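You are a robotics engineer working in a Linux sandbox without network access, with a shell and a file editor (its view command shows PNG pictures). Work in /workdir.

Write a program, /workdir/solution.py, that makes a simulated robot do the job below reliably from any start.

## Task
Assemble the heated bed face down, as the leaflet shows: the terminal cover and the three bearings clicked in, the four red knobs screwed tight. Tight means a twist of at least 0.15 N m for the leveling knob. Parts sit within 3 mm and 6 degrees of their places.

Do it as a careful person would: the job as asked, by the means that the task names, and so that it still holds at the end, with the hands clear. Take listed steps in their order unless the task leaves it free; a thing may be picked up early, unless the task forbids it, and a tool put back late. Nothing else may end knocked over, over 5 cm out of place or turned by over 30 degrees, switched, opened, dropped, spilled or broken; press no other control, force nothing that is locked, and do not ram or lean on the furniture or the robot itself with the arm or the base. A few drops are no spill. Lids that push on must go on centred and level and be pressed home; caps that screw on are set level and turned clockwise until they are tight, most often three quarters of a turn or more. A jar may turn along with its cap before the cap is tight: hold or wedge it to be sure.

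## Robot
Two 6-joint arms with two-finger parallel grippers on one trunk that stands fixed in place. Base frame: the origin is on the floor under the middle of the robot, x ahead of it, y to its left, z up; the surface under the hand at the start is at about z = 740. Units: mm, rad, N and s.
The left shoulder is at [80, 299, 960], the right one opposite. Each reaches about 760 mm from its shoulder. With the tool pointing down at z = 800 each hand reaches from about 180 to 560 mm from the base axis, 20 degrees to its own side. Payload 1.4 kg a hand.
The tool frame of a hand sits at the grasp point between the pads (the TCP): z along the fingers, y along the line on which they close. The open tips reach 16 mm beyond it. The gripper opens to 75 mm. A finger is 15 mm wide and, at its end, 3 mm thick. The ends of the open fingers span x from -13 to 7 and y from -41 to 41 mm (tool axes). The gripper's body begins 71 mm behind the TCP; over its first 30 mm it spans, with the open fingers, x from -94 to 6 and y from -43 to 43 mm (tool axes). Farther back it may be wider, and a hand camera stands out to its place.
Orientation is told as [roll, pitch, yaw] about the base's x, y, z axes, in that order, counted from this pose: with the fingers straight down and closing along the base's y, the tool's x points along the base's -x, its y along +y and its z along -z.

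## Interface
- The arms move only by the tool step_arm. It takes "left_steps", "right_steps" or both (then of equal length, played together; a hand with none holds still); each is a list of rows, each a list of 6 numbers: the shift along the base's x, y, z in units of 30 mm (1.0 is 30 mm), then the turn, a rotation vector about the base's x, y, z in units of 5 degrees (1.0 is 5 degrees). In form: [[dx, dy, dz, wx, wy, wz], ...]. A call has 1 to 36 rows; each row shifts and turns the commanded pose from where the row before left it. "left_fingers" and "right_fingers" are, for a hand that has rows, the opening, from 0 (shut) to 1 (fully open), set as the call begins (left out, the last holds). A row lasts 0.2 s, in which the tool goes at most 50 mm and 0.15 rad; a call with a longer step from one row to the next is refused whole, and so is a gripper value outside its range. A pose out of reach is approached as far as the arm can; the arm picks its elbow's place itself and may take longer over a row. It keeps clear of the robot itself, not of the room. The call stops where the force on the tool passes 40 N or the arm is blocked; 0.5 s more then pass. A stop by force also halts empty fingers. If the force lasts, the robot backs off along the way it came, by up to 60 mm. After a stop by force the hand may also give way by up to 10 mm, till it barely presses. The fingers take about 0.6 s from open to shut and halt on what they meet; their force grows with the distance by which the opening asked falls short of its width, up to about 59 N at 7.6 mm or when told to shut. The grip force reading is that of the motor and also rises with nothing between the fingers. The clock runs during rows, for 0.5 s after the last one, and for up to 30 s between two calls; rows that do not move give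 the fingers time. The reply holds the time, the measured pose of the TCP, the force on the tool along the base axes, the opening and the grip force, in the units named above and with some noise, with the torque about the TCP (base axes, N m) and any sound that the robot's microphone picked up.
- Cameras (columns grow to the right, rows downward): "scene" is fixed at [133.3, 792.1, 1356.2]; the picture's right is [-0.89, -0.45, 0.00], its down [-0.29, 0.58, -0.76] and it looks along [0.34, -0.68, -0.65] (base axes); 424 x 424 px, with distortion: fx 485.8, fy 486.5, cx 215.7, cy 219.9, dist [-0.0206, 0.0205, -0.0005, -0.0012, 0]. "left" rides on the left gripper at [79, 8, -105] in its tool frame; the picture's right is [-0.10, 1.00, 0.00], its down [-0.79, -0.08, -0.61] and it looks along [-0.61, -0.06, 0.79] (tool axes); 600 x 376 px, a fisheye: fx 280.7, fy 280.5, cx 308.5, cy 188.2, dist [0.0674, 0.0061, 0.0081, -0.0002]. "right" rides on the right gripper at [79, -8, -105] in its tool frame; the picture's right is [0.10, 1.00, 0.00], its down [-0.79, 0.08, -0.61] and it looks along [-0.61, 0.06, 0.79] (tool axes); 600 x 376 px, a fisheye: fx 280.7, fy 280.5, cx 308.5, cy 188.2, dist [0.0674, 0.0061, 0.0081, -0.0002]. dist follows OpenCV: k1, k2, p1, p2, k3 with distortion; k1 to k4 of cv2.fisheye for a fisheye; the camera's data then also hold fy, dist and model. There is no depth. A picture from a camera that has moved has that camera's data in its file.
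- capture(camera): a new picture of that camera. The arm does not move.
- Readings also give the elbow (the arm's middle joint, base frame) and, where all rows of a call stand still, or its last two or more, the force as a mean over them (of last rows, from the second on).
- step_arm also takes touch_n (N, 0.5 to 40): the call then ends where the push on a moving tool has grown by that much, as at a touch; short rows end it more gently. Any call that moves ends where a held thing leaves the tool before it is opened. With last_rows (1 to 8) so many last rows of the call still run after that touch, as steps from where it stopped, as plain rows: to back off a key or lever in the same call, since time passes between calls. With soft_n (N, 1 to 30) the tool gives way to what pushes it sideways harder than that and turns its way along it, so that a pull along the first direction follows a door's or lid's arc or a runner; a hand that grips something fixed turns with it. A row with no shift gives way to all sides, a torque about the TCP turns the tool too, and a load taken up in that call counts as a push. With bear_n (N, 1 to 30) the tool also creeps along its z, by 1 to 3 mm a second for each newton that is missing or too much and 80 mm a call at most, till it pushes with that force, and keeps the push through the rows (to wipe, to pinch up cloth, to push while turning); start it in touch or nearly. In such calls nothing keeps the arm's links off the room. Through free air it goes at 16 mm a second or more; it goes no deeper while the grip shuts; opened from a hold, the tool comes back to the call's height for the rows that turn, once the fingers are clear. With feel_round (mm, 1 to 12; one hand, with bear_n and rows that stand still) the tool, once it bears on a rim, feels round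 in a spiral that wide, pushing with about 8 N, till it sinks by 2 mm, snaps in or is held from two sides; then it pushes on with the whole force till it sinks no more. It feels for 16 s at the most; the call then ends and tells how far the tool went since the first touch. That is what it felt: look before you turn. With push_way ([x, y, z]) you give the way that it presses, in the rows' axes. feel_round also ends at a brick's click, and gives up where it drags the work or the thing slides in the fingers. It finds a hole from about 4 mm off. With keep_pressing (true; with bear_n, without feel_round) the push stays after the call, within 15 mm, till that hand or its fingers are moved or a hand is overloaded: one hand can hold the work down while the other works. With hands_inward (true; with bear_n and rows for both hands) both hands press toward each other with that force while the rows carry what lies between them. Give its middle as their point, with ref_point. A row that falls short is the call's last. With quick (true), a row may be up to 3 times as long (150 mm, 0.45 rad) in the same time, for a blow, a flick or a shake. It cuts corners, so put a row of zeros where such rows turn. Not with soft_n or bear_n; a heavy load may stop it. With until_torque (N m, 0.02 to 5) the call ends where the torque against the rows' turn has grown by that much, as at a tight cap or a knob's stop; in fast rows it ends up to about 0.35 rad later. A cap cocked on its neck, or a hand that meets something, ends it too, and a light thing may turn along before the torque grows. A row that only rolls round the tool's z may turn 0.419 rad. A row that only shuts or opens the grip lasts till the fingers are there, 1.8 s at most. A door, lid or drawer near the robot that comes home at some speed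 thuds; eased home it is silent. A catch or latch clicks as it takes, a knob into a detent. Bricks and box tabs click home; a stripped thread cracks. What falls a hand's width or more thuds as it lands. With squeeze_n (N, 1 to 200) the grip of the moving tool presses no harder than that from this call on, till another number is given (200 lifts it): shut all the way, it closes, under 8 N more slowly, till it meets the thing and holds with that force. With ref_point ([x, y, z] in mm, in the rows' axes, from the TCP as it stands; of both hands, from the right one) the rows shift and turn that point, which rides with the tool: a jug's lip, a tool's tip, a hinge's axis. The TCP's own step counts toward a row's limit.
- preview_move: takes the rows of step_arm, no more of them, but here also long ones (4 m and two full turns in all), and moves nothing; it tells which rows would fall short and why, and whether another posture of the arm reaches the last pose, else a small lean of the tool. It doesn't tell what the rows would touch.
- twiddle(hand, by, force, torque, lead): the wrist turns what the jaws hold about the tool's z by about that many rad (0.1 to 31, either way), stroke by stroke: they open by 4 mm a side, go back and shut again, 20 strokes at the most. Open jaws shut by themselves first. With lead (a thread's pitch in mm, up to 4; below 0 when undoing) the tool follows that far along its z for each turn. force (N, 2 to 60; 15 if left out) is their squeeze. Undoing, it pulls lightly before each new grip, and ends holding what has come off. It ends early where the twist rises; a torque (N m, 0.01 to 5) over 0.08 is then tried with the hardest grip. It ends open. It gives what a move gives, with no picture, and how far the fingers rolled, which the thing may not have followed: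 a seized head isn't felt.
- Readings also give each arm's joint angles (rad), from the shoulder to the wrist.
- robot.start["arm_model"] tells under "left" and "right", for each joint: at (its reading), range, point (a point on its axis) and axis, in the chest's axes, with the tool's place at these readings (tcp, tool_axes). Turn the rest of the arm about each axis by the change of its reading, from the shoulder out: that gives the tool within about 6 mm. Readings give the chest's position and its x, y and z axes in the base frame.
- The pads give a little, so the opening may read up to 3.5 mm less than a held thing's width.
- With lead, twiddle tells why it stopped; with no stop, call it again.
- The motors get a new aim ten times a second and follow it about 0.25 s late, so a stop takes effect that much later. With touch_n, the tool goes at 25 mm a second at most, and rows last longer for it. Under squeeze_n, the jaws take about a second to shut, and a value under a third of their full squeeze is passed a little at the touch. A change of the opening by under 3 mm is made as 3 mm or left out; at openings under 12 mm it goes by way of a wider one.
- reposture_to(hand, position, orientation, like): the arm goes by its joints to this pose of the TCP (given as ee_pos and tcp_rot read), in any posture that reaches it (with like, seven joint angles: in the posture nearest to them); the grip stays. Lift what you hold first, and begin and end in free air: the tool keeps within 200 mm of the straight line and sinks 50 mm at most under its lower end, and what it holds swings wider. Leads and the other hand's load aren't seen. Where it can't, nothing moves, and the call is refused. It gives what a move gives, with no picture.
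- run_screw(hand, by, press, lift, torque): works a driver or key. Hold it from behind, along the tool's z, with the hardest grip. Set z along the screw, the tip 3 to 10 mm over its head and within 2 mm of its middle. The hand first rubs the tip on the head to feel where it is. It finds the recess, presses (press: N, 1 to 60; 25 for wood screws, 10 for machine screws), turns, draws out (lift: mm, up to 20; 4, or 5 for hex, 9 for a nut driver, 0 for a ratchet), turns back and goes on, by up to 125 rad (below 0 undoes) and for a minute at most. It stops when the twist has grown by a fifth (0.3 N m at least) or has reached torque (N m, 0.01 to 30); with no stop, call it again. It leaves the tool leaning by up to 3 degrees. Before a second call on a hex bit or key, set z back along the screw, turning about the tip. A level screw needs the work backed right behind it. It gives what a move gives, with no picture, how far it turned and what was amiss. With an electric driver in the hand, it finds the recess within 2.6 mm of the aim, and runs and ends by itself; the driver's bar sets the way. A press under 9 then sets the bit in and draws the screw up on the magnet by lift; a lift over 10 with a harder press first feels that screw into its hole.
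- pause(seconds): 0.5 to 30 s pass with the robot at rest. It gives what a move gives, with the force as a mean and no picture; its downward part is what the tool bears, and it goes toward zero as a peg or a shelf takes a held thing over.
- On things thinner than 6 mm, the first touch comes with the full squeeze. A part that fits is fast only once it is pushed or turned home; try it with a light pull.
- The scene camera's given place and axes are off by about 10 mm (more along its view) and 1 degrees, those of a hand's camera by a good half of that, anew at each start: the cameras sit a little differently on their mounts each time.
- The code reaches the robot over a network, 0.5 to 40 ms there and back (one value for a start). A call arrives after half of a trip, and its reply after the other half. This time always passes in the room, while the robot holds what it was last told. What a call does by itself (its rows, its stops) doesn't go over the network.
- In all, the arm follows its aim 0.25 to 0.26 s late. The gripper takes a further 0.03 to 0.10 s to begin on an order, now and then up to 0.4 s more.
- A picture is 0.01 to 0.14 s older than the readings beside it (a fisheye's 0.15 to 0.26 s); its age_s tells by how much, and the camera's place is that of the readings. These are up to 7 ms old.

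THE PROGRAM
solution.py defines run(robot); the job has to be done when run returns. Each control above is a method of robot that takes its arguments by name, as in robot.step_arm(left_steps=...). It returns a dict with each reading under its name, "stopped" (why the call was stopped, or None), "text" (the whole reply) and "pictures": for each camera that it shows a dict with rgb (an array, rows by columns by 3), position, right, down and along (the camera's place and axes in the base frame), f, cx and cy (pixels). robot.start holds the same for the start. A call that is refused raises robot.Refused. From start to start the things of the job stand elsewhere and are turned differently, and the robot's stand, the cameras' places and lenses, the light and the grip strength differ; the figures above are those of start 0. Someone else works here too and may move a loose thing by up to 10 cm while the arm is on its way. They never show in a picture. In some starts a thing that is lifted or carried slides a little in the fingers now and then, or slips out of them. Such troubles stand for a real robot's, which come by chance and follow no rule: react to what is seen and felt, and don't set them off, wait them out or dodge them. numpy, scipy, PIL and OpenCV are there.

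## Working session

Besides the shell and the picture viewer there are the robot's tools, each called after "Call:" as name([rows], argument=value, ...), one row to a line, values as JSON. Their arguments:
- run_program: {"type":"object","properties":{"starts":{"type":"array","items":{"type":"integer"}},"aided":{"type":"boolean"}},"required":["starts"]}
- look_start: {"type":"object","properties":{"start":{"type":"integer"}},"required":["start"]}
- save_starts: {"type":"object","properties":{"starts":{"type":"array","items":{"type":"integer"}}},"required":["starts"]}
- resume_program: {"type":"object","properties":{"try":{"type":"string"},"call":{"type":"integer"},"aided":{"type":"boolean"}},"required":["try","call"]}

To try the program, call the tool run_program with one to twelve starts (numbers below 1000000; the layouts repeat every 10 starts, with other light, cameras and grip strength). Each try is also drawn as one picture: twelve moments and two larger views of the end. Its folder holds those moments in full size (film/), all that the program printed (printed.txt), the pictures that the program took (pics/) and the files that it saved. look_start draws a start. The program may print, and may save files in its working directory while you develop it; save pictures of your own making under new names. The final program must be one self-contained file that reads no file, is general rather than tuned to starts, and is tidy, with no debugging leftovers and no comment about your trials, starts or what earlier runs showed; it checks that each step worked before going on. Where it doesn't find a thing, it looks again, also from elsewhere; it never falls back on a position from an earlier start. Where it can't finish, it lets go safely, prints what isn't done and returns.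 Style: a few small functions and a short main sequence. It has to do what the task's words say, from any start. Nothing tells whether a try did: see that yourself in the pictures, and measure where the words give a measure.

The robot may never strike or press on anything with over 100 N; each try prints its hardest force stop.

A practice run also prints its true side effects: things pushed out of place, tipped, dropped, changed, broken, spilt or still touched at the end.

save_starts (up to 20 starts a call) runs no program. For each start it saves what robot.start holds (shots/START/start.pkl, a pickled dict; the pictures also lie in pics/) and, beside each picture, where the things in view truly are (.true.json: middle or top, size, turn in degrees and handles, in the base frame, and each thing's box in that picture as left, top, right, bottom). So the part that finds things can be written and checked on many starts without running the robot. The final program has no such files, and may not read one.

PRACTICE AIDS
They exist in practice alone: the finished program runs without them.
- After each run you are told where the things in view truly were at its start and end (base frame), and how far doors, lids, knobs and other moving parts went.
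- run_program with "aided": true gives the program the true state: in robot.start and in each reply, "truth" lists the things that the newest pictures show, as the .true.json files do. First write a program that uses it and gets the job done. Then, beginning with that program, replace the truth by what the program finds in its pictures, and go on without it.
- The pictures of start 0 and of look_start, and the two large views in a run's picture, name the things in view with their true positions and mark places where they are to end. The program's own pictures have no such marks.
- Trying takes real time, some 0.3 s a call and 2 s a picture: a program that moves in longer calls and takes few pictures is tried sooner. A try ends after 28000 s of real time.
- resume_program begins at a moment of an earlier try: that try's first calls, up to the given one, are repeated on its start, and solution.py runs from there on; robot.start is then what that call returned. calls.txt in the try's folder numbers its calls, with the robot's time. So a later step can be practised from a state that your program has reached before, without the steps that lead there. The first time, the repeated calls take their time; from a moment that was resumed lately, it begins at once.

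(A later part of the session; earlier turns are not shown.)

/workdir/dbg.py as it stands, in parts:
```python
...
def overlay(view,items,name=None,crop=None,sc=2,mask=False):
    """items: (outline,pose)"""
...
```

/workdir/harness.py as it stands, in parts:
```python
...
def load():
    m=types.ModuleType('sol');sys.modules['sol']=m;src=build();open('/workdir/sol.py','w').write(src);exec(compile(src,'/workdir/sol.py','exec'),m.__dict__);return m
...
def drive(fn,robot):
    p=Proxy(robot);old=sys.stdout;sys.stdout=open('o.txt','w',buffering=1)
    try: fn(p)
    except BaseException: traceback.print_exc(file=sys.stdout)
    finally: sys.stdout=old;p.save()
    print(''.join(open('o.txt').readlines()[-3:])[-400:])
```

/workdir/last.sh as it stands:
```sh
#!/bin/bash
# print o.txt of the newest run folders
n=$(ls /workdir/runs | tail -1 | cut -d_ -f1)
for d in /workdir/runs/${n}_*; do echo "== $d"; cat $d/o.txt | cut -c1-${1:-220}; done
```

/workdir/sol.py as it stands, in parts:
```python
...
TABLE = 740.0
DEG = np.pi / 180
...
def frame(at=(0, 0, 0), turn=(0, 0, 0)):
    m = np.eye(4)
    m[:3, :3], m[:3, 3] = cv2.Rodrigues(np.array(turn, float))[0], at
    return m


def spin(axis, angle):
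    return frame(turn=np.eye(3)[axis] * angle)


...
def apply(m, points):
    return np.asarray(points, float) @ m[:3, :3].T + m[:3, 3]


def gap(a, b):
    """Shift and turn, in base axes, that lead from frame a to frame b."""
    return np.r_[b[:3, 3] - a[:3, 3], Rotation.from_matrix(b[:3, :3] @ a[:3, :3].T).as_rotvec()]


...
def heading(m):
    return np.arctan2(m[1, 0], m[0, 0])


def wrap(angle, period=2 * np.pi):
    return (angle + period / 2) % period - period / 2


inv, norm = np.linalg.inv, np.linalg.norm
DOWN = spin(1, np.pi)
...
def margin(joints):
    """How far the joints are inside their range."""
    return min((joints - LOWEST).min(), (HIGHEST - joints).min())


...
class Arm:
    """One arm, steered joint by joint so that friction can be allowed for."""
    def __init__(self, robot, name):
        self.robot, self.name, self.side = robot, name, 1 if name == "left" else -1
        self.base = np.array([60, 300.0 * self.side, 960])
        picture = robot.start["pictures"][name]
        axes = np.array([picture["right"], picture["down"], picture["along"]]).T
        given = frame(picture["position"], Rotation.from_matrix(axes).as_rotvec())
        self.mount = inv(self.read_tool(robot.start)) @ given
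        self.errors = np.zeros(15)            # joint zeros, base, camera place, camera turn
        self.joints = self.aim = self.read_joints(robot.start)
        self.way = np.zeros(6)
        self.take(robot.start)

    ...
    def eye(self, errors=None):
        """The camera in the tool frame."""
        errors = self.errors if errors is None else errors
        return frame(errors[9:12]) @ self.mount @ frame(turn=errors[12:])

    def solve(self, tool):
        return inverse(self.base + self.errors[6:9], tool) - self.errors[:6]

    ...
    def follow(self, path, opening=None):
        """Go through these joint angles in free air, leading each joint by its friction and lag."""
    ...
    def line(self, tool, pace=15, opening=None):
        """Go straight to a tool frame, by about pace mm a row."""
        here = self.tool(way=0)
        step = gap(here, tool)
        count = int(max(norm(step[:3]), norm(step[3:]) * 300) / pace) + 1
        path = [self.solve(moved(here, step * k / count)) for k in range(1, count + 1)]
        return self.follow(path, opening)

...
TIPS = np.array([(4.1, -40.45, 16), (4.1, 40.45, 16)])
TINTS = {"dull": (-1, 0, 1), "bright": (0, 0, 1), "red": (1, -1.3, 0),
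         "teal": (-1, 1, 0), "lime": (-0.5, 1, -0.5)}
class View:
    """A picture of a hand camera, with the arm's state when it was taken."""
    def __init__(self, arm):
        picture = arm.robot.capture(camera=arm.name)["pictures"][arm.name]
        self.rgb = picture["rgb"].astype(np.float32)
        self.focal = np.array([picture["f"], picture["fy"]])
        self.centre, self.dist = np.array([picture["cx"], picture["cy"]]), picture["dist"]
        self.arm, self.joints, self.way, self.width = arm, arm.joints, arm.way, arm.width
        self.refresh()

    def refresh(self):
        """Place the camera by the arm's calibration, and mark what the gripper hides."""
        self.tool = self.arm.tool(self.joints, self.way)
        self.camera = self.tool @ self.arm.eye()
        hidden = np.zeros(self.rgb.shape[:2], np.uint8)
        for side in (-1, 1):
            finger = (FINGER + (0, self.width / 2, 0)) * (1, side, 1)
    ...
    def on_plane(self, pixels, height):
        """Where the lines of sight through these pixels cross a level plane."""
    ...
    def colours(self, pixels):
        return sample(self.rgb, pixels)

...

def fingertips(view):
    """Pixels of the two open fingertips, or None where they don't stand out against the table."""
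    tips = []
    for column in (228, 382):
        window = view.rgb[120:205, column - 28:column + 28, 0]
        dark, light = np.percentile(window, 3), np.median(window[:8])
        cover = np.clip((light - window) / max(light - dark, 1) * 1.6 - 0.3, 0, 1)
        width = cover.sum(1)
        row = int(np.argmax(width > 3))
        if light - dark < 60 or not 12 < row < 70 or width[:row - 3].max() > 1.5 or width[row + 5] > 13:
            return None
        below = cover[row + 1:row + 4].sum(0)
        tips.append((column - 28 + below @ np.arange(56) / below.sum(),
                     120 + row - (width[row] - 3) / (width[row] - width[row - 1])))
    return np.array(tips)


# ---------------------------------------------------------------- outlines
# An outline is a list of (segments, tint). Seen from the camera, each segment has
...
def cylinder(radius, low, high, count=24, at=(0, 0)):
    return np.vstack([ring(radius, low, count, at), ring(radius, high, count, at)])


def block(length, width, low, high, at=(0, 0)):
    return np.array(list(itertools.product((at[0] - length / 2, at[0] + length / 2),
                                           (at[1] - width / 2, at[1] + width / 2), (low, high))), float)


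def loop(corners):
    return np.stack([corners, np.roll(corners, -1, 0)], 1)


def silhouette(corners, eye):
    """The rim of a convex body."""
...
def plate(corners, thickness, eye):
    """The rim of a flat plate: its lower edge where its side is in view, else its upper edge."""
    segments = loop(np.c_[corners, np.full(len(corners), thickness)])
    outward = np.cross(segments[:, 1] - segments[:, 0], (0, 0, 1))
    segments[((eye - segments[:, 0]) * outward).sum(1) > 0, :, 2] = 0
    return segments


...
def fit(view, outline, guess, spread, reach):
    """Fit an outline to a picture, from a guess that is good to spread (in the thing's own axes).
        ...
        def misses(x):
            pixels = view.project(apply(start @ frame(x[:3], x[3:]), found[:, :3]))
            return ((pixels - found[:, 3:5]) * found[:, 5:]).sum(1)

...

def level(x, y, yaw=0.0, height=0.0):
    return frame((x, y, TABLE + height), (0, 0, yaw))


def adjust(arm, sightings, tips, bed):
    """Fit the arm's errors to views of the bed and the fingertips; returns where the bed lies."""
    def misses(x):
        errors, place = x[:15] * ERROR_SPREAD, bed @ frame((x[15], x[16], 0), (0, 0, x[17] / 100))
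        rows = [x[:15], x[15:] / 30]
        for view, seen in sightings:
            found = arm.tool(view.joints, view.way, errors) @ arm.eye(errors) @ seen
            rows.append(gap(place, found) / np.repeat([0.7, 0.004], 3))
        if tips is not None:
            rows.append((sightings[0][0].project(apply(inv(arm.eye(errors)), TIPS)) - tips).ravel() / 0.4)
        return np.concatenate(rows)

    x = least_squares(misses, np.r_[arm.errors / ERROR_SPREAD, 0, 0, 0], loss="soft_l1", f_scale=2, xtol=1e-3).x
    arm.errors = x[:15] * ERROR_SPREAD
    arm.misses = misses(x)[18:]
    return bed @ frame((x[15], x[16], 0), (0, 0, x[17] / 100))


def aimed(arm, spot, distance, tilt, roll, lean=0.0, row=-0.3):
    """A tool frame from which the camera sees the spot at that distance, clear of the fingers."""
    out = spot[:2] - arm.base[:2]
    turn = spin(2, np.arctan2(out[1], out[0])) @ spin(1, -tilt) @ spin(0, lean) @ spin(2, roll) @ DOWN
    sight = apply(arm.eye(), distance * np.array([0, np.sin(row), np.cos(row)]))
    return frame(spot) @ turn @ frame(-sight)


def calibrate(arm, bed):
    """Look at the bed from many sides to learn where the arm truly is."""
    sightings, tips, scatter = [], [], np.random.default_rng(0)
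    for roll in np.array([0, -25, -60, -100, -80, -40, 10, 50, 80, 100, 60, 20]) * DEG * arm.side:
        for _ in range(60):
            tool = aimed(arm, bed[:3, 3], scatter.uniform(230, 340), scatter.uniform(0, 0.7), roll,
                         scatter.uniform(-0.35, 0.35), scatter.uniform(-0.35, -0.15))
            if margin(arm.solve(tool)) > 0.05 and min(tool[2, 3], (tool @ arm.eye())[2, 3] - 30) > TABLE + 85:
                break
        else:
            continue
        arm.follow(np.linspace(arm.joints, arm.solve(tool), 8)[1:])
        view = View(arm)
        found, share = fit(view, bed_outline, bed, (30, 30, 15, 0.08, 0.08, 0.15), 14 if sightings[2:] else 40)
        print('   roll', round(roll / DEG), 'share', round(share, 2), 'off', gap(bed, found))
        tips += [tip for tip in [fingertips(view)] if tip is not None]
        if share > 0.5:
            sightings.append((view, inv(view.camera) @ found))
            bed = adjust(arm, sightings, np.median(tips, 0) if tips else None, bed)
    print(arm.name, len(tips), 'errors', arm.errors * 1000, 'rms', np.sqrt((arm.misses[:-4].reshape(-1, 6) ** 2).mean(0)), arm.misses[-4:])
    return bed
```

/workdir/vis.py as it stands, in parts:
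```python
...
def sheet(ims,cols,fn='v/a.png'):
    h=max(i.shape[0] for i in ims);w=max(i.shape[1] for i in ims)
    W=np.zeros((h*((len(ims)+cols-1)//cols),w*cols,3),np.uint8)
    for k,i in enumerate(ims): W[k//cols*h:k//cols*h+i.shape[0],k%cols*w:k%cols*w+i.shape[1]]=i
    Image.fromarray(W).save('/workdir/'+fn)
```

View /workdir/v/a.png

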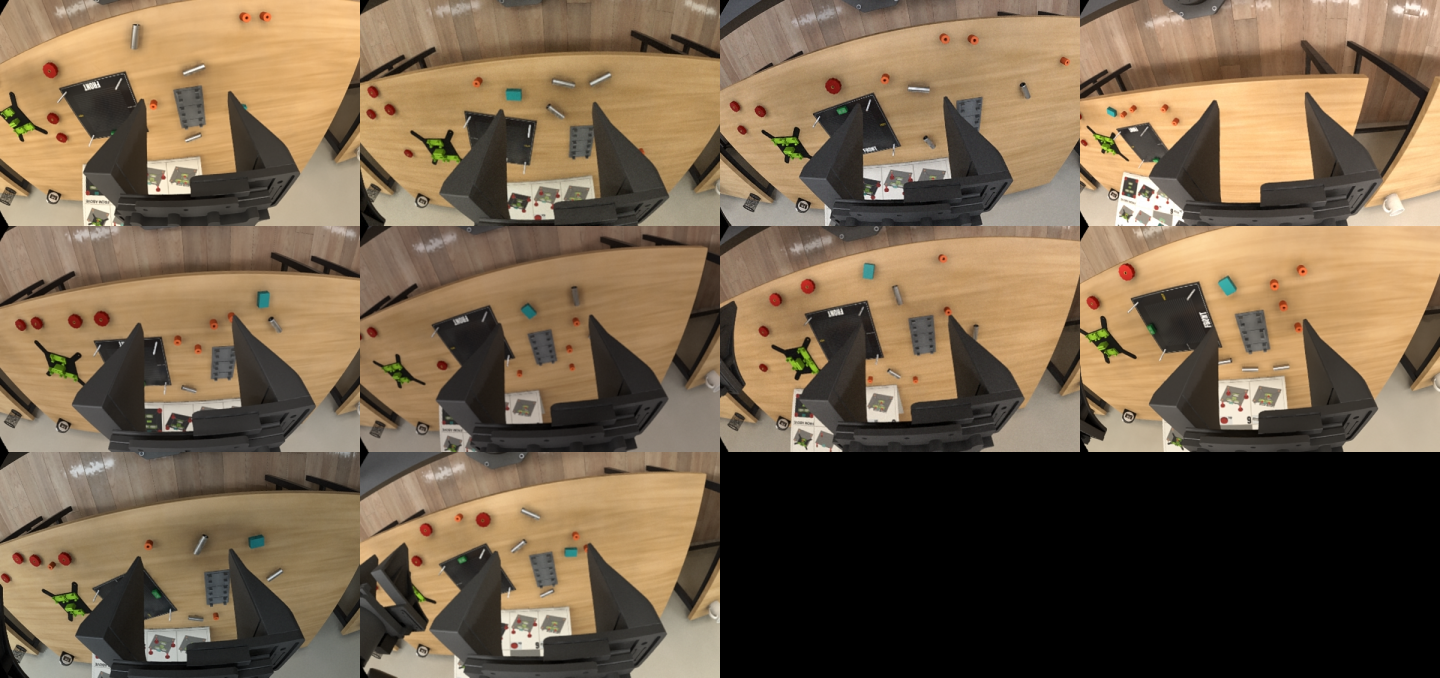

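```bash
cd /workdir && python - <<'EOF'
s=open('p2_vision.py').read()
s=s.replace('''        self.refresh()

    def refresh''','''        self.refresh()
        red, green, blue = self.rgb[::4, ::4].reshape(-1, 3).T
        wood = (red > 110) & (red < 250) & (green > 0.68 * red) & (green < 0.95 * red) & (blue < 0.8 * green)
        if wood.mean() > 0.05:
            arm.balance = np.float32(WOOD / np.median([red[wood], green[wood], blue[wood]], axis=1))
        self.rgb *= arm.balance

    def refresh''')
s=s.replace('TINTS = {','WOOD = np.array([195, 155, 107])\nTINTS = {')
a=s.index('def fingertips');b=s.index('# ---------------------------------------------------------------- outlines')
s=s[:a]+'''def is_wood(rgb):
    red, green, blue = np.moveaxis(rgb, -1, 0)
    return (red > 75) & (red - blue > 0.27 * red) & (green > 0.64 * red) & (green < 0.95 * red)


def fingertips(views):
    """Pixels of the two open fingertips: the places that are dark in all these views."""
    red, tips = np.sort([view.rgb[120:205, :, 0] for view in views], axis=0)[-2], []
    for column in (228, 382):
        window = red[:, column - 28:column + 28]
        dark = np.percentile(window, 3)
        cover = np.clip((200 - window) / (200 - dark) * 1.6 - 0.3, 0, 1)
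        width = cover.sum(1)
        row = len(width) - int(np.argmax(width[::-1] <= 3))
        if not 5 < row < 75:
            return None
        below = cover[row + 1:row + 4].sum(0)
        tips.append((column - 28 + below @ np.arange(56) / below.sum(),
                     120 + row - (width[row] - 3) / (width[row] - width[row - 1])))
    return np.array(tips)


'''+s[b:]
open('p2_vision.py','w').write(s)
s=open('p1_base.py').read()
s=s.replace("        self.way = np.zeros(6)\n","        self.way, self.balance = np.zeros(6), 1\n")
open('p1_base.py','w').write(s)
EOF
cat > p3_things.py <<'EOF'
# ---------------------------------------------------------------- the things
# Each thing's frame lies in the middle of its underside, as it stands on the table.

CORNERS = np.array([(1, 1), (-1, 1), (-1, -1), (1, -1)], float)
SCREWS, SCREW_TOP, BED_TOP = 75.33 * CORNERS, 46.0, 1.8
TERMINAL = (0, 76)
ON_TABLE = (15, 15, 1, 0.005, 0.005, 0.3)


def level(x, y, yaw=0.0, height=0.0):
    return frame((x, y, TABLE + height), (0, 0, yaw))


def bed_outline(eye):
    return [(plate(90 * CORNERS, BED_TOP, eye), "dull"),
            (loop(np.c_[86.55 * CORNERS, np.full(4, BED_TOP)]), "line")]


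def carriage_rim(half=52.0, arm=8.9, hole=75.33):
    """The square plate and its four round-ended arms."""
    root = half - arm * np.sqrt(2)
    angles = np.linspace(-45, 135, 9) * DEG
    quarter = np.vstack([(half, root), hole + arm * np.c_[np.cos(angles), np.sin(angles)], (root, half)])
    return np.vstack([quarter @ spin(2, k * np.pi / 2)[:2, :2].T for k in range(4)])


def carriage_outline(eye):
    return [(plate(carriage_rim(), 3, eye), "dull")]


def solid(corners, tint):
    return lambda eye: [(silhouette(corners, eye), tint)]


BODIES = {"cover": block(32, 22, 0, 14), "spacer": cylinder(8, 0, 18), "knob": cylinder(17.4, 0, 13),
          "bearing": cylinder(7.5, -22.5, 22.5)[:, [2, 0, 1]] + (0, 0, 7.5)}
OUTLINES = {"cover": solid(BODIES["cover"], "teal"), "spacer": solid(BODIES["spacer"], "red"),
            "knob": solid(BODIES["knob"], "red"), "bearing": solid(BODIES["bearing"], "dull"),
            "carriage": carriage_outline, "bed": bed_outline}


# ---------------------------------------------------------------- finding them

def colour_masks(rgb):
    red, green, blue = np.moveaxis(rgb, -1, 0)
    reddish, greenish = red - 1.6 * green > 12, green - red > 25
    return {"knob": reddish & (green < 0.29 * red), "spacer": reddish & (green >= 0.29 * red),
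            "cover": greenish & (blue > 0.72 * green), "terminal": greenish & (blue < 0.72 * green) & (red < 0.55 * green),
            "carriage": (green > red + 10) & (red > 0.55 * green) & (blue < 0.5 * green),
            "bearing": (red - blue < 0.25 * red) & (abs(green - red) < 25)}


def blobs(view, kind):
    """Patches of the kind's colour that lie on the table: their points at half the thing's height."""
    mask = (colour_masks(view.rgb)[kind] & (view.hidden == 0)).astype(np.uint8)
    mask = cv2.morphologyEx(cv2.morphologyEx(mask, cv2.MORPH_CLOSE, np.ones((3, 3))), cv2.MORPH_OPEN, np.ones((2, 2)))
    count, labels, stats, _ = cv2.connectedComponentsWithStats(mask)
    wood, found = is_wood(view.rgb), []
    for label in range(1, count):
        if 15 < stats[label, cv2.CC_STAT_AREA] < 9000:
            blob = (labels == label).astype(np.uint8)
            around = (cv2.dilate(blob, np.ones((11, 11))) > cv2.dilate(blob, np.ones((5, 5))))
            points = view.on_plane(np.argwhere(blob)[:, ::-1], TABLE + 8)
            distance = norm(points.mean(0) - view.camera[:3, 3])
            size = np.sqrt(len(points)) * distance / view.focal[0]
            if distance < 750 and view.hidden[around].mean() < 0.15:
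                found.append((points, size, wood[around].mean()))
    return found


SIZES = {"cover": (17, 36), "spacer": (11, 27), "knob": (20, 45), "bearing": (13, 34)}


def sight(view, kind):
    """Frames of the loose things of a kind that a picture shows, each with how well it fits."""
    found = []
    for points, size, wood in blobs(view, kind):
        if SIZES[kind][0] < size < SIZES[kind][1] and wood > 0.4:
            x, y, _ = points.mean(0)
            yaws = np.arange(0, 180, 30) * DEG if kind in ("cover", "bearing") else [0]
            reach = np.clip(1200 / norm(points.mean(0) - view.camera[:3, 3]), 3, 8)
            fits = [fit(view, OUTLINES[kind], level(x, y, yaw), ON_TABLE, reach) for yaw in yaws]
            found.append(max(fits, key=lambda pair: pair[1]))
    return [pair for pair in found if pair[1] > 0.6]


def sight_carriage(view):
    """The carriage, from its lime holders and the outline of its plate."""
    lime = [points for points, size, _ in blobs(view, "carriage") if size > 10]
    fits = [(None, 0)]
    for points in sorted(lime, key=len)[-2:]:
        near = np.vstack([other for other in lime if norm(other.mean(0) - points.mean(0)) < 90])
        x, y, _ = (near.min(0) + near.max(0)) / 2
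        fits += [fit(view, carriage_outline, level(x, y, yaw), ON_TABLE, 14) for yaw in np.arange(0, 90, 15) * DEG]
    place, share = max(fits, key=lambda pair: pair[1])
    if share < 0.5:
        return []
    holders = np.array([(x, y, 8) for x, y in HOLDERS])
    lime = [(view.colours(view.pixels(apply(place @ spin(2, k * np.pi / 2), holders))) @ TINTS["lime"]).sum()
            for k in range(4)]
    return [(place @ spin(2, np.argmax(lime) * np.pi / 2), share)]


HOLDERS = [(-28, 36), (28, 36), (0, -36)]


def sight_bed(view):
    """The bed: a square that isn't wood with wood all round it, and the terminal on one side."""
    grid = np.stack(np.meshgrid(np.arange(150, 900, 5.0), np.arange(-600, 600, 5.0), [TABLE], indexing="ij"), -1)[:, :, 0]
    pixels = view.pixels(grid)
    free = view.free(pixels).astype(np.float32)
    wood = is_wood(view.colours(pixels)) * free
    best = (0, None)
    for yaw in np.arange(0, 90, 10) * DEG:
        spots = np.stack(np.meshgrid(*[np.arange(-170, 171, 5.0)] * 2, indexing="ij"), -1) @ spin(2, yaw)[:2, :2]
        inside, border = (np.float32(part / part.sum()) for part in
                          (abs(spots).max(-1) < 85, abs(abs(spots).max(-1) - 107) < 12))
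        score = cv2.filter2D(free - wood, -1, inside) + cv2.filter2D(wood, -1, border)
        x, y, _ = grid[np.unravel_index(score.argmax(), score.shape)]
        best = max(best, (score.max(), level(x, y, yaw)), key=lambda pair: pair[0])
    if best[0] < 1.35:
        return []
    place, share = fit(view, bed_outline, best[1], (20, 20, 20, 0.06, 0.06, 0.15), 12)
    top = block(12, 6, 10, 10, TERMINAL)
    green = [(view.colours(view.pixels(apply(place @ spin(2, k * np.pi / 2), top))) @ TINTS["teal"]).mean() for k in range(4)]
    return [(place @ spin(2, np.argmax(green) * np.pi / 2), share)] if share > 0.5 and max(green) > 20 else []


def survey(arm):
    """Pictures of the arm's half of the table."""
    views = []
    for swing, tilt, out, up in ((20, 15, 290, 200), (20, 35, 400, 220), (-10, 38, 430, 210),
                                 (-38, 30, 400, 220), (-30, 10, 290, 200)):
        tool = frame(arm.base * (1, 1, 0)) @ spin(2, swing * DEG * arm.side) @ frame((out, 0, TABLE + up))
        arm.follow(np.linspace(arm.joints, arm.solve(tool @ spin(1, -tilt * DEG) @ DOWN), 6)[1:], opening=75)
        views.append(View(arm))
    return views


def gather(views, kind):
    """The things of a kind that these pictures show, the surest first."""
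    seen = [(place, share * 400 / norm(place[:3, 3] - view.camera[:3, 3])) for view in views
            for place, share in (sight_carriage(view) if kind == "carriage" else sight(view, kind))]
    things = []
    for place, weight in sorted(seen, key=lambda pair: -pair[1]):
        same = [thing for thing in things if norm(thing[0][:2, 3] - place[:2, 3]) < 14]
        if same:
            same[0][1] += weight
        else:
            things.append([place, weight])
    return sorted(things, key=lambda thing: -thing[1])
EOF
python - <<'EOF'
s=open('/workdir/p4_calib.py').read()
a=s.index('def level');b=s.index('def adjust');s=s[:a]+s[b:]
a=s.index('def calibrate')
s=s[:a]+'''def calibrate(arm, bed, views):
    """Look at the bed from many sides to learn where the arm truly is."""
    sightings, views, scatter = [], list(views), np.random.default_rng(0)
    for roll in np.array([0, -25, -60, -100, -80, -40, 10, 50, 80, 100, 60, 20]) * DEG * arm.side:
        for _ in range(60):
            tool = aimed(arm, bed[:3, 3], scatter.uniform(230, 340), scatter.uniform(0, 0.7), roll,
                         scatter.uniform(-0.35, 0.35), scatter.uniform(-0.35, -0.15))
            if margin(arm.solve(tool)) > 0.05 and min(tool[2, 3], (tool @ arm.eye())[2, 3] - 30) > TABLE + 85:
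                break
        else:
            continue
        arm.follow(np.linspace(arm.joints, arm.solve(tool), 8)[1:])
        view = View(arm)
        views.append(view)
        found, share = fit(view, bed_outline, bed, (30, 30, 15, 0.08, 0.08, 0.15), 14 if sightings[2:] else 40)
        if share > 0.5:
            sightings.append((view, inv(view.camera) @ found))
            bed = adjust(arm, sightings, fingertips(views), bed)
    print(arm.name, len(sightings), 'errors', (arm.errors * np.repeat([1000, 1, 1000], [6, 6, 3])).round(1), 'rms', np.sqrt((arm.misses[:-4].reshape(-1, 6) ** 2).mean(0)).round(1), arm.misses[-4:].round(1))
    for view in views:
        view.refresh()
    return bed
'''
open('/workdir/p4_calib.py','w').write(s)
EOF
cat >> dbg.py <<'EOF'
NAMES={'bed':'heated bed','spacer':'silicone spacer','carriage':'bed carriage','cover':'terminal cover','bearing':'linear bearing','knob':'leveling knob'}
def alltruth(robot):
    out={}
    for n,kw,r in robot.log:
        for t in r.get('truth',[]): out[(t['name'],tuple(t['centre']))]=t
    return list(out.values())
EOF
cat > solution.py <<'EOF'
import sys
sys.path.insert(0,'/workdir')
import harness,pickle,time
S=harness.load()
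from sol import *
from dbg import *
def main(robot):
    A={n:Arm(robot,n) for n in('left','right')}
    park=lambda a:a.line(frame((230,a.side*420,950))@DOWN,40)
    for a in A.values(): park(a)
    V={}
    for n,a in A.items():
        V[n]=survey(a);t0=time.time()
        beds=[b for v in V[n] for b in sight_bed(v)];print(n,[(b[:3,3].round(),round(heading(b)/DEG),round(s,2)) for b,s in beds],time.time()-t0)
        b=max(beds,key=lambda p:p[1])[0] if beds else bed
        bed=calibrate(a,level(*b[:2,3],heading(b)),V[n]);print(bed[:3,3],heading(bed)/DEG);a.bed=bed
        park(a)
    pickle.dump((A,V,alltruth(robot)),open('state.pkl','wb'))
def run(robot): harness.drive(main,robot)
EOF
```

```text
(no output)
```

Call:
run_program(starts=[0,13,8,2], aided=true)

```text
start 0: the program ran to its end; ended at 111 s after 72 calls; force stops 0; side effects: none; picture: runs/018_start0/film.png
truly, at the start (base frame, mm): heated bed middle [470.0, 100.0, 763.0], turned -90.0 degrees; silicone spacer middle [638.0, 140.0, 749.0], turned -167.0 degrees; silicone spacer middle [310.0, 474.0, 749.0], turned 56.0 degrees; silicone spacer middle [471.0, 228.0, 749.0], turned -121.0 degrees; silicone spacer middle [309.0, 434.0, 749.0], turned 115.0 degrees; bed carriage middle [441.0, -232.0, 752.0], turned -83.0 degrees; terminal cover middle [523.0, 428.0, 747.0], turned 69.0 degrees; linear bearing middle [402.0, 329.0, 747.0], turned -77.0 degrees; linear bearing middle [315.0, 232.0, 747.0], turned -21.0 degrees; linear bearing middle [602.0, 303.0, 747.0], turned -72.0 degrees; leveling knob middle [331.0, 20.0, 746.0], turned 42.0 degrees; leveling knob middle [534.0, -90.0, 746.0], turned 155.0 degrees; leveling knob middle [459.0, -67.0, 746.0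], turned 168.0 degrees; leveling knob middle [296.0, -202.0, 746.0], turned -168.0 degrees; bearing rest middle [505.0, 310.0, 748.0], turned -90.0 degrees
truly, at the end (base frame, mm): heated bed middle [470.0, 100.0, 763.0], turned -90.0 degrees; silicone spacer middle [638.0, 140.0, 749.0], turned -167.0 degrees; silicone spacer middle [310.0, 474.0, 749.0], turned 56.0 degrees; silicone spacer middle [471.0, 228.0, 749.0], turned -121.0 degrees; silicone spacer middle [309.0, 434.0, 749.0], turned 115.0 degrees; bed carriage middle [441.0, -232.0, 752.0], turned -83.0 degrees; terminal cover middle [523.0, 428.0, 747.0], turned 69.0 degrees; linear bearing middle [402.0, 329.0, 747.0], turned -77.0 degrees; linear bearing middle [315.0, 232.0, 747.0], turned -21.0 degrees; linear bearing middle [602.0, 303.0, 747.0], turned -72.0 degrees; leveling knob middle [331.0, 20.0, 746.0], turned 42.0 degrees; leveling knob middle [534.0, -90.0, 746.0], turned 155.0 degrees; leveling knob middle [459.0, -67.0, 746.0], turned 168.0 degrees; leveling knob middle [296.0, -202.0, 746.0], turned -168.0 degrees; bearing rest middle [505.0, 310.0, 748.0], turned -90.0 degrees
right [(array([474.,  80., 732.]), -95, np.float64(0.77)), (array([484.,  73., 726.]), -95, np.float64(0.79))] 0.31673216819763184
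right 12 errors [  0.4  27.1 -24.6 -47.9  48.1  92.5  -0.1  -0.    0.9   0.9  -2.1   3.   -3.    3.   -9.3] rms [1.3 0.9 0.8 0.8 0.7 0.8] [ 0.2  0.  -0.6 -0.4]
[480.413 110.633 740.   ] -88.59917480417974

start 13: the program ran to its end; ended at 107 s after 72 calls; force stops 0; side effects: none; picture: runs/018_start13/film.png
truly, at the start (base frame, mm): heated bed middle [572.0, -37.0, 763.0], turned -82.0 degrees; silicone spacer middle [421.0, 130.0, 749.0], turned -67.0 degrees; silicone spacer middle [467.0, 146.0, 749.0], turned -139.0 degrees; silicone spacer middle [414.0, 12.0, 749.0], turned 19.0 degrees; silicone spacer middle [432.0, -44.0, 749.0], turned -24.0 degrees; bed carriage middle [579.0, -269.0, 752.0], turned 77.0 degrees; terminal cover middle [421.0, -97.0, 747.0], turned -122.0 degrees; linear bearing middle [722.0, 110.0, 747.0], turned -3.0 degrees; linear bearing middle [536.0, 235.0, 747.0], turned 32.0 degrees; linear bearing middle [699.0, -14.0, 747.0], turned 98.0 degrees; leveling knob middle [574.0, -452.0, 746.0], turned -16.0 degrees; leveling knob middle [473.0, -416.0, 746.0], turned 126.0 degrees; leveling knob middle [493.0, -496.0, 746.0], turned -53.0 degrees; leveling knob middle [424.0, -329.0, 746.0], turned 91.0 degrees
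truly, at the end (base frame, mm): heated bed middle [572.0, -37.0, 763.0], turned -82.0 degrees; silicone spacer middle [421.0, 130.0, 749.0], turned -67.0 degrees; silicone spacer middle [467.0, 146.0, 749.0], turned -139.0 degrees; silicone spacer middle [414.0, 12.0, 749.0], turned 19.0 degrees; silicone spacer middle [432.0, -44.0, 749.0], turned -24.0 degrees; bed carriage middle [579.0, -269.0, 752.0], turned 77.0 degrees; terminal cover middle [421.0, -97.0, 747.0], turned -122.0 degrees; linear bearing middle [722.0, 110.0, 747.0], turned -3.0 degrees; linear bearing middle [536.0, 235.0, 747.0], turned 32.0 degrees; linear bearing middle [699.0, -14.0, 747.0], turned 98.0 degrees; leveling knob middle [574.0, -452.0, 746.0], turned -16.0 degrees; leveling knob middle [473.0, -416.0, 746.0], turned 126.0 degrees; leveling knob middle [493.0, -496.0, 746.0], turned -53.0 degrees; leveling knob middle [424.0, -329.0, 746.0], turned 91.0 degrees
, np.float64(0.7)), (array([588., -47., 750.]), -82, np.float64(0.75)), (array([594., -27., 763.]), -82, np.float64(0.75)), (array([591., -25., 758.]), -81, np.float64(0.58))] 0.3382139205932617
right 12 errors [  0.3  12.2  -1.1  34.4  22.2 -29.    0.1   0.1  -0.6   7.7   2.5   0.3  -2.   15.7  -1.7] rms [1.3 0.9 0.6 0.8 0.8 0.6] [-0.4  0.2  0.3 -0.3]
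[561.634 -28.285 740.   ] -81.66671288448175

start 8: the program ran to its end; ended at 111 s after 72 calls; force stops 0; side effects: none; picture: runs/018_start8/film.png
truly, at the start (base frame, mm): heated bed middle [568.0, -71.0, 763.0], turned 18.0 degrees; silicone spacer middle [414.0, -269.0, 749.0], turned -28.0 degrees; silicone spacer middle [399.0, 18.0, 749.0], turned -81.0 degrees; silicone spacer middle [666.0, 153.0, 749.0], turned -147.0 degrees; silicone spacer middle [556.0, 262.0, 749.0], turned -85.0 degrees; bed carriage middle [574.0, -303.0, 752.0], turned 96.0 degrees; terminal cover middle [423.0, 248.0, 747.0], turned 98.0 degrees; linear bearing middle [416.0, 125.0, 747.0], turned -31.0 degrees; linear bearing middle [527.0, 311.0, 747.0], turned 128.0 degrees; linear bearing middle [668.0, 92.0, 747.0], turned -110.0 degrees; leveling knob middle [402.0, -211.0, 746.0], turned 20.0 degrees; leveling knob middle [390.0, -323.0, 746.0], turned 11.0 degrees; leveling knob middle [432.0, -537.0, 746.0], turned 6.0 degrees; leveling knob middle [372.0, -392.0, 746.0], turned 129.0 degrees; bearing rest middle [555.0, 160.0, 748.0], turned -90.0 degrees
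truly, at the end (base frame, mm): heated bed middle [568.0, -71.0, 763.0], turned 18.0 degrees; silicone spacer middle [414.0, -269.0, 749.0], turned -28.0 degrees; silicone spacer middle [399.0, 18.0, 749.0], turned -81.0 degrees; silicone spacer middle [666.0, 153.0, 749.0], turned -147.0 degrees; silicone spacer middle [556.0, 262.0, 749.0], turned -85.0 degrees; bed carriage middle [574.0, -303.0, 752.0], turned 96.0 degrees; terminal cover middle [423.0, 248.0, 747.0], turned 98.0 degrees; linear bearing middle [416.0, 125.0, 747.0], turned -31.0 degrees; linear bearing middle [527.0, 311.0, 747.0], turned 128.0 degrees; linear bearing middle [668.0, 92.0, 747.0], turned -110.0 degrees; leveling knob middle [402.0, -211.0, 746.0], turned 20.0 degrees; leveling knob middle [390.0, -323.0, 746.0], turned 11.0 degrees; leveling knob middle [432.0, -537.0, 746.0], turned 6.0 degrees; leveling knob middle [372.0, -392.0, 746.0], turned 129.0 degrees
right [(array([566., -71., 739.]), 18, np.float64(0.72)), (array([569., -69., 743.]), 18, np.float64(0.75)), (array([569., -69., 746.]), 17, np.float64(0.81))] 0.3226604461669922
right 12 errors [ -0.2  15.3 -23.7  38.3   8.   13.7  -0.   -0.   -4.8  -7.6  -4.   -1.2  -2.7   0.9   1.9] rms [0.9 0.7 0.7 0.6 0.7 0.6] [ 0.1  0.1 -0.4  0.2]
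[565.152 -67.671 740.   ] 18.728170447297014

start 2: the program ran to its end; ended at 113 s after 72 calls; force stops 0; side effects: none; picture: runs/018_start2/film.png
truly, at the start (base frame, mm): heated bed middle [491.0, -29.0, 763.0], turned 98.0 degrees; silicone spacer middle [372.0, 509.0, 749.0], turned -85.0 degrees; silicone spacer middle [299.0, 209.0, 749.0], turned -88.0 degrees; silicone spacer middle [359.0, 83.0, 749.0], turned -148.0 degrees; silicone spacer middle [307.0, 264.0, 749.0], turned -77.0 degrees; bed carriage middle [529.0, -297.0, 752.0], turned 86.0 degrees; terminal cover middle [707.0, 310.0, 747.0], turned -122.0 degrees; linear bearing middle [442.0, 404.0, 747.0], turned -148.0 degrees; linear bearing middle [396.0, 146.0, 747.0], turned 75.0 degrees; linear bearing middle [563.0, 153.0, 747.0], turned -155.0 degrees; leveling knob middle [352.0, -35.0, 746.0], turned 91.0 degrees; leveling knob middle [421.0, -466.0, 746.0], turned -44.0 degrees; leveling knob middle [332.0, -407.0, 746.0], turned -25.0 degrees; leveling knob middle [371.0, -304.0, 746.0], turned -35.0 degrees; bearing rest middle [505.0, 260.0, 748.0], turned -90.0 degrees
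truly, at the end (base frame, mm): heated bed middle [491.0, -29.0, 763.0], turned 98.0 degrees; silicone spacer middle [372.0, 509.0, 749.0], turned -85.0 degrees; silicone spacer middle [299.0, 209.0, 749.0], turned -88.0 degrees; silicone spacer middle [359.0, 83.0, 749.0], turned -148.0 degrees; silicone spacer middle [307.0, 264.0, 749.0], turned -77.0 degrees; bed carriage middle [529.0, -297.0, 752.0], turned 86.0 degrees; terminal cover middle [707.0, 310.0, 747.0], turned -122.0 degrees; linear bearing middle [442.0, 404.0, 747.0], turned -148.0 degrees; linear bearing middle [396.0, 146.0, 747.0], turned 75.0 degrees; linear bearing middle [563.0, 153.0, 747.0], turned -155.0 degrees; leveling knob middle [352.0, -35.0, 746.0], turned 91.0 degrees; leveling knob middle [421.0, -466.0, 746.0], turned -44.0 degrees; leveling knob middle [332.0, -407.0, 746.0], turned -25.0 degrees; leveling knob middle [371.0, -304.0, 746.0], turned -35.0 degrees; bearing rest middle [505.0, 260.0, 748.0], turned -90.0 degrees
right [(array([489., -29., 742.]), 100, np.float64(0.75)), (array([482., -23., 745.]), 100, np.float64(0.77))] 0.30752062797546387
right 12 errors [  0.   10.6  -6.7  -9.3 -15.  -30.8  -0.    0.   -0.9  -5.9  -0.2   3.2   4.2   4.7  -9.5] rms [1.1 0.8 0.8 0.6 0.7 0.9] [ 0.   0.5 -0.5 -0. ]
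[495.725 -27.726 740.   ] 98.35496342965028
```

```bash
cd /workdir && ./last.sh 300
```

```text
== /workdir/runs/018_start0
left [(array([476.,  83., 748.]), -89, np.float64(0.77)), (array([459.,  90., 730.]), -89, np.float64(0.78))] 0.32268834114074707
left 12 errors [ -0.    4.6  -4.7 -24.5  50.8 -10.2   0.    0.   -1.9  -0.3   5.   -5.9   0.8   3.   -1. ] rms [0.9 1.1 0.7 0.7 0.7 0.7] [0.4 0.8 0.2 0. ]
[480.703 108.087 740.   ] -89.08215361864976
right [(array([474.,  80., 732.]), -95, np.float64(0.77)), (array([484.,  73., 726.]), -95, np.float64(0.79))] 0.31673216819763184
right 12 errors [  0.4  27.1 -24.6 -47.9  48.1  92.5  -0.1  -0.    0.9   0.9  -2.1   3.   -3.    3.   -9.3] rms [1.3 0.9 0.8 0.8 0.7 0.8] [ 0.2  0.  -0.6 -0.4]
[480.413 110.633 740.   ] -88.59917480417974
== /workdir/runs/018_start13
left [(array([581., -41., 745.]), -83, np.float64(0.77)), (array([583., -48., 757.]), -82, np.float64(0.73)), (array([579., -51., 756.]), -83, np.float64(0.75))] 0.31723785400390625
left 12 errors [ -0.   17.   -9.4  24.5 -14.3   2.    0.   -0.   -1.8  -1.    4.   -2.6  11.9  -0.5   1.3] rms [0.7 0.9 0.8 0.7 0.6 0.9] [ 1.4  0.3 -0.5  0.3]
[565.484 -44.028 740.   ] -83.05245337239009
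right [(array([572., -54., 727.]), -81, np.float64(0.7)), (array([588., -47., 750.]), -82, np.float64(0.75)), (array([594., -27., 763.]), -82, np.float64(0.75)), (array([591., -25., 758.]), -81, np.float64(0.58))] 0.3382139205932617
right 12 errors [  0.3  12.2  -1.1  34.4  22.2 -29.    0.1   0.1  -0.6   7.7   2.5   0.3  -2.   15.7  -1.7] rms [1.3 0.9 0.6 0.8 0.8 0.6] [-0.4  0.2  0.3 -0.3]
[561.634 -28.285 740.   ] -81.66671288448175
== /workdir/runs/018_start2
left [(array([509., -34., 758.]), 103, np.float64(0.81)), (array([492., -24., 747.]), 103, np.float64(0.76)), (array([504., -10., 748.]), 104, np.float64(0.74))] 0.32491350173950195
left 12 errors [   0.1    8.3   -7.5   30.6   -9.9 -100.8    0.1   -0.1   -4.6   -4.7   -5.4    2.5  -18.2    0.4    4.2] rms [0.8 0.7 0.7 0.8 0.5 0.8] [ 0.1  0.1 -0.2  0.2]
[484.579 -29.25  740.   ] 97.73928794270901
right [(array([489., -29., 742.]), 100, np.float64(0.75)), (array([482., -23., 745.]), 100, np.float64(0.77))] 0.30752062797546387
right 12 errors [  0.   10.6  -6.7  -9.3 -15.  -30.8  -0.    0.   -0.9  -5.9  -0.2   3.2   4.2   4.7  -9.5] rms [1.1 0.8 0.8 0.6 0.7 0.9] [ 0.   0.5 -0.5 -0. ]
[495.725 -27.726 740.   ] 98.35496342965028
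== /workdir/runs/018_start8
left [(array([591., -84., 759.]), 19, np.float64(0.79)), (array([580., -94., 754.]), 19, np.float64(0.76)), (array([584., -88., 751.]), 20, np.float64(0.8))] 0.34908080101013184
left 12 errors [  0.   18.2  -8.9  41.9   8.8 -27.8   0.   -0.   -1.6   8.8   2.8  -9.9  -8.6   4.5  12.1] rms [0.8 1.1 0.7 0.7 0.7 1. ] [0.2 0.  0.2 0.1]
[559.348 -72.138 740.   ] 17.909071505564892
right [(array([566., -71., 739.]), 18, np.float64(0.72)), (array([569., -69., 743.]), 18, np.float64(0.75)), (array([569., -69., 746.]), 17, np.float64(0.81))] 0.3226604461669922
right 12 errors [ -0.2  15.3 -23.7  38.3   8.   13.7  -0.   -0.   -4.8  -7.6  -4.   -1.2  -2.7   0.9   1.9] rms [0.9 0.7 0.7 0.6 0.7 0.6] [ 0.1  0.1 -0.4  0.2]
[565.152 -67.671 740.   ] 18.728170447297014
```

```bash
cd /workdir && cat > t11.py <<'EOF'
import harness,pickle,sys,time,glob;S=harness.load()
from sol import *
from dbg import *
import vis
for run in sys.argv[1:]:
  for d in sorted(glob.glob(f'runs/{run}*')):
    A,V,TR=pickle.load(open(d+'/state.pkl','rb'));print('==',d)
    tb=[t for t in TR if t['name']=='heated bed'][0];tb=level(*tb['centre'][:2],tb['yaw']*DEG)
    for n in A:
        X=tb@inv(A[n].bed)
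        for v in V[n]: v.camera=X@v.camera
    for kind in ('cover','spacer','knob','bearing','carriage'):
        t0=time.time();G=gather(V['left']+V['right'],kind);T=[t for t in TR if t['name']==NAMES[kind]];s=''
        for p,w in G:
            t=min(T,key=lambda t:norm(t['centre'][:2]-p[:2,3]));e=p[:2,3]-t['centre'][:2]
            dy=wrap(heading(p)-t['yaw']*DEG,np.pi*(2 if kind=='carriage' else 1))/DEG if kind in('cover','bearing','carriage') else 0
            s+=f' ({e[0]:.0f},{e[1]:.0f},{dy:.0f}|{w:.1f})' if norm(e)<12 else f' FALSE{p[:2,3].round()}|{w:.1f}'
        print(kind,len(G),'/',len(T),s,round(time.time()-t0,1))
EOF
python t11.py 018
```

```text
== runs/018_start0
cover 1 / 1  (-2,5,-0|3.2) 0.2
spacer 5 / 4  (0,5,0|4.6) (-0,-1,0|2.9) (-3,5,0|1.7) (-2,4,0|1.3) FALSE[631. 121.]|0.7 0.3
knob 6 / 4  (3,-3,0|2.7) (4,-0,0|2.5) (-0,-1,0|1.9) (4,-3,0|1.4) FALSE[ 522. -100.]|0.6 FALSE[449. -75.]|0.6 0.2
bearing 0 / 3  0.6
carriage 2 / 1  FALSE[ 434. -243.]|0.6 (5,2,1|0.5) 1.0
== runs/018_start13
cover 2 / 1  (5,-0,-1|1.7) FALSE[ 413. -107.]|0.7 0.2
spacer 7 / 4  (2,1,0|5.2) (4,1,0|3.3) (-2,-1,0|3.1) FALSE[457. 155.]|0.9 (3,3,0|0.9) FALSE[422. -57.]|0.9 FALSE[463. 132.]|0.7 0.3
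knob 4 / 4  (6,-8,0|2.8) (-2,-7,0|2.7) (2,-7,0|2.1) (-1,-7,0|1.9) 0.1
bearing 6 / 3  FALSE[ 527. -199.]|1.9 FALSE[ 499. -312.]|0.8 (3,6,2|0.8) FALSE[ 584. -237.]|0.6 (6,7,3|0.5) FALSE[529. 216.]|0.4 1.0
carriage 3 / 1  (-5,-5,1|1.0) (9,3,0|0.5) FALSE[ 575. -247.]|0.4 0.8
== runs/018_start2
cover 2 / 1  (-5,2,-2|3.5) FALSE[701. 290.]|0.4 0.3
spacer 4 / 4  (-1,0,0|4.2) (2,2,0|1.7) (-4,4,0|1.7) (3,3,0|1.6) 0.2
knob 4 / 4  (2,1,0|2.0) (-7,-5,0|1.8) (-6,-5,0|1.2) (-5,-6,0|1.0) 0.1
bearing 6 / 3  FALSE[ 458. -240.]|1.6 FALSE[ 455. -351.]|1.5 FALSE[ 471. -223.]|1.1 (3,2,-2|0.6) (5,1,3|0.6) (5,6,2|0.5) 0.6
carriage 2 / 1  FALSE[ 519. -305.]|1.2 (-1,2,0|0.9) 1.0
== runs/018_start8
cover 1 / 1  (1,0,-1|2.9) 0.2
spacer 6 / 4  (-1,6,0|4.8) (3,2,0|3.4) (-4,8,0|3.3) (-2,4,0|3.1) (-4,-7,0|1.3) (-3,-8,0|0.7) 0.3
knob 3 / 4  (-2,4,0|2.7) (-1,5,0|2.2) (-6,-2,0|1.1) 0.1
bearing 4 / 3  FALSE[ 507. -375.]|1.6 FALSE[ 493. -252.]|0.9 (1,0,-3|0.8) FALSE[ 299. -287.]|0.4 0.7
carriage 1 / 1  FALSE[ 572. -285.]|0.9 0.8
```

```bash
cd /workdir && cat > t12.py <<'EOF'
import harness,pickle,sys,time,glob;S=harness.load()
from sol import *
from dbg import *
import vis
A,V,TR=pickle.load(open(f'runs/{sys.argv[1]}/state.pkl','rb'))
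ims=[]
for n in A:
  for v in V[n]:
    it=[(OUTLINES[k],p) for k in('cover','spacer','knob','bearing') for p,s in sight(v,k)]+[(carriage_outline,p) for p,s in sight_carriage(v)]
    b,s=fit(v,bed_outline,A[n].bed,(30, 30, 15, 0.08, 0.08, 0.15),12)
    if s>.5: print(n,v.joints,gap(A[n].bed,b)*[1,1,1,1e3,1e3,1e3],round(s,2));it.append((bed_outline,b))
    ims.append(overlay(v,it,sc=1,mask=True)[:330])
vis.sheet(ims[:9],3)
EOF
python t12.py 018_start0
```

```text
left [ 0.3482  0.0088  1.9687  0.9179  0.0019 -0.0006] [-0.9953  2.4977 -3.9997  9.1774  2.5911 -0.6587] 0.77
left [ 0.3475  0.1124  1.8664  0.5604  0.0022 -0.0016] [  0.1508   3.9022  -1.8729  -4.9056  20.563  -12.4945] 0.96
left [-0.1729  0.185   1.843   0.4538 -0.0085 -0.0053] [ 1.588   3.1012 -0.7584  6.4904 -3.375  10.4452] 0.93
left [-0.6534  0.1621  1.77    0.6722 -0.0056 -0.0072] [ 2.0213  0.4858 -0.6387  1.0293 -7.3054 11.101 ] 0.83
left [-0.5273  0.0814  1.8675  1.0044  0.002   0.0002] [ 0.8098 -1.6391 -0.1019 -0.1204  1.997  -3.092 ] 0.8
right [-0.3456  0.0068  1.9787  0.9055  0.0034  0.0032] [-11.5303  -8.3853  -1.0172  -1.6966  18.5188   8.008 ] 0.83
right [0.171  0.1936 1.8329 0.4557 0.0138 0.0088] [ -6.9286 -17.3528   3.2181 -27.2149  -5.7812 -21.2557] 0.78
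right [ 0.6683  0.1691  1.7507  0.6841 -0.0059 -0.0016] [ 2.4834 -2.1898  0.2531 -3.0365  0.7688 -2.3461] 0.76
right [0.5239 0.0795 1.8799 0.9978 0.0012 0.0031] [-1.0731  0.9131 -0.4375 -2.3457  3.3337  1.363 ] 0.78
```

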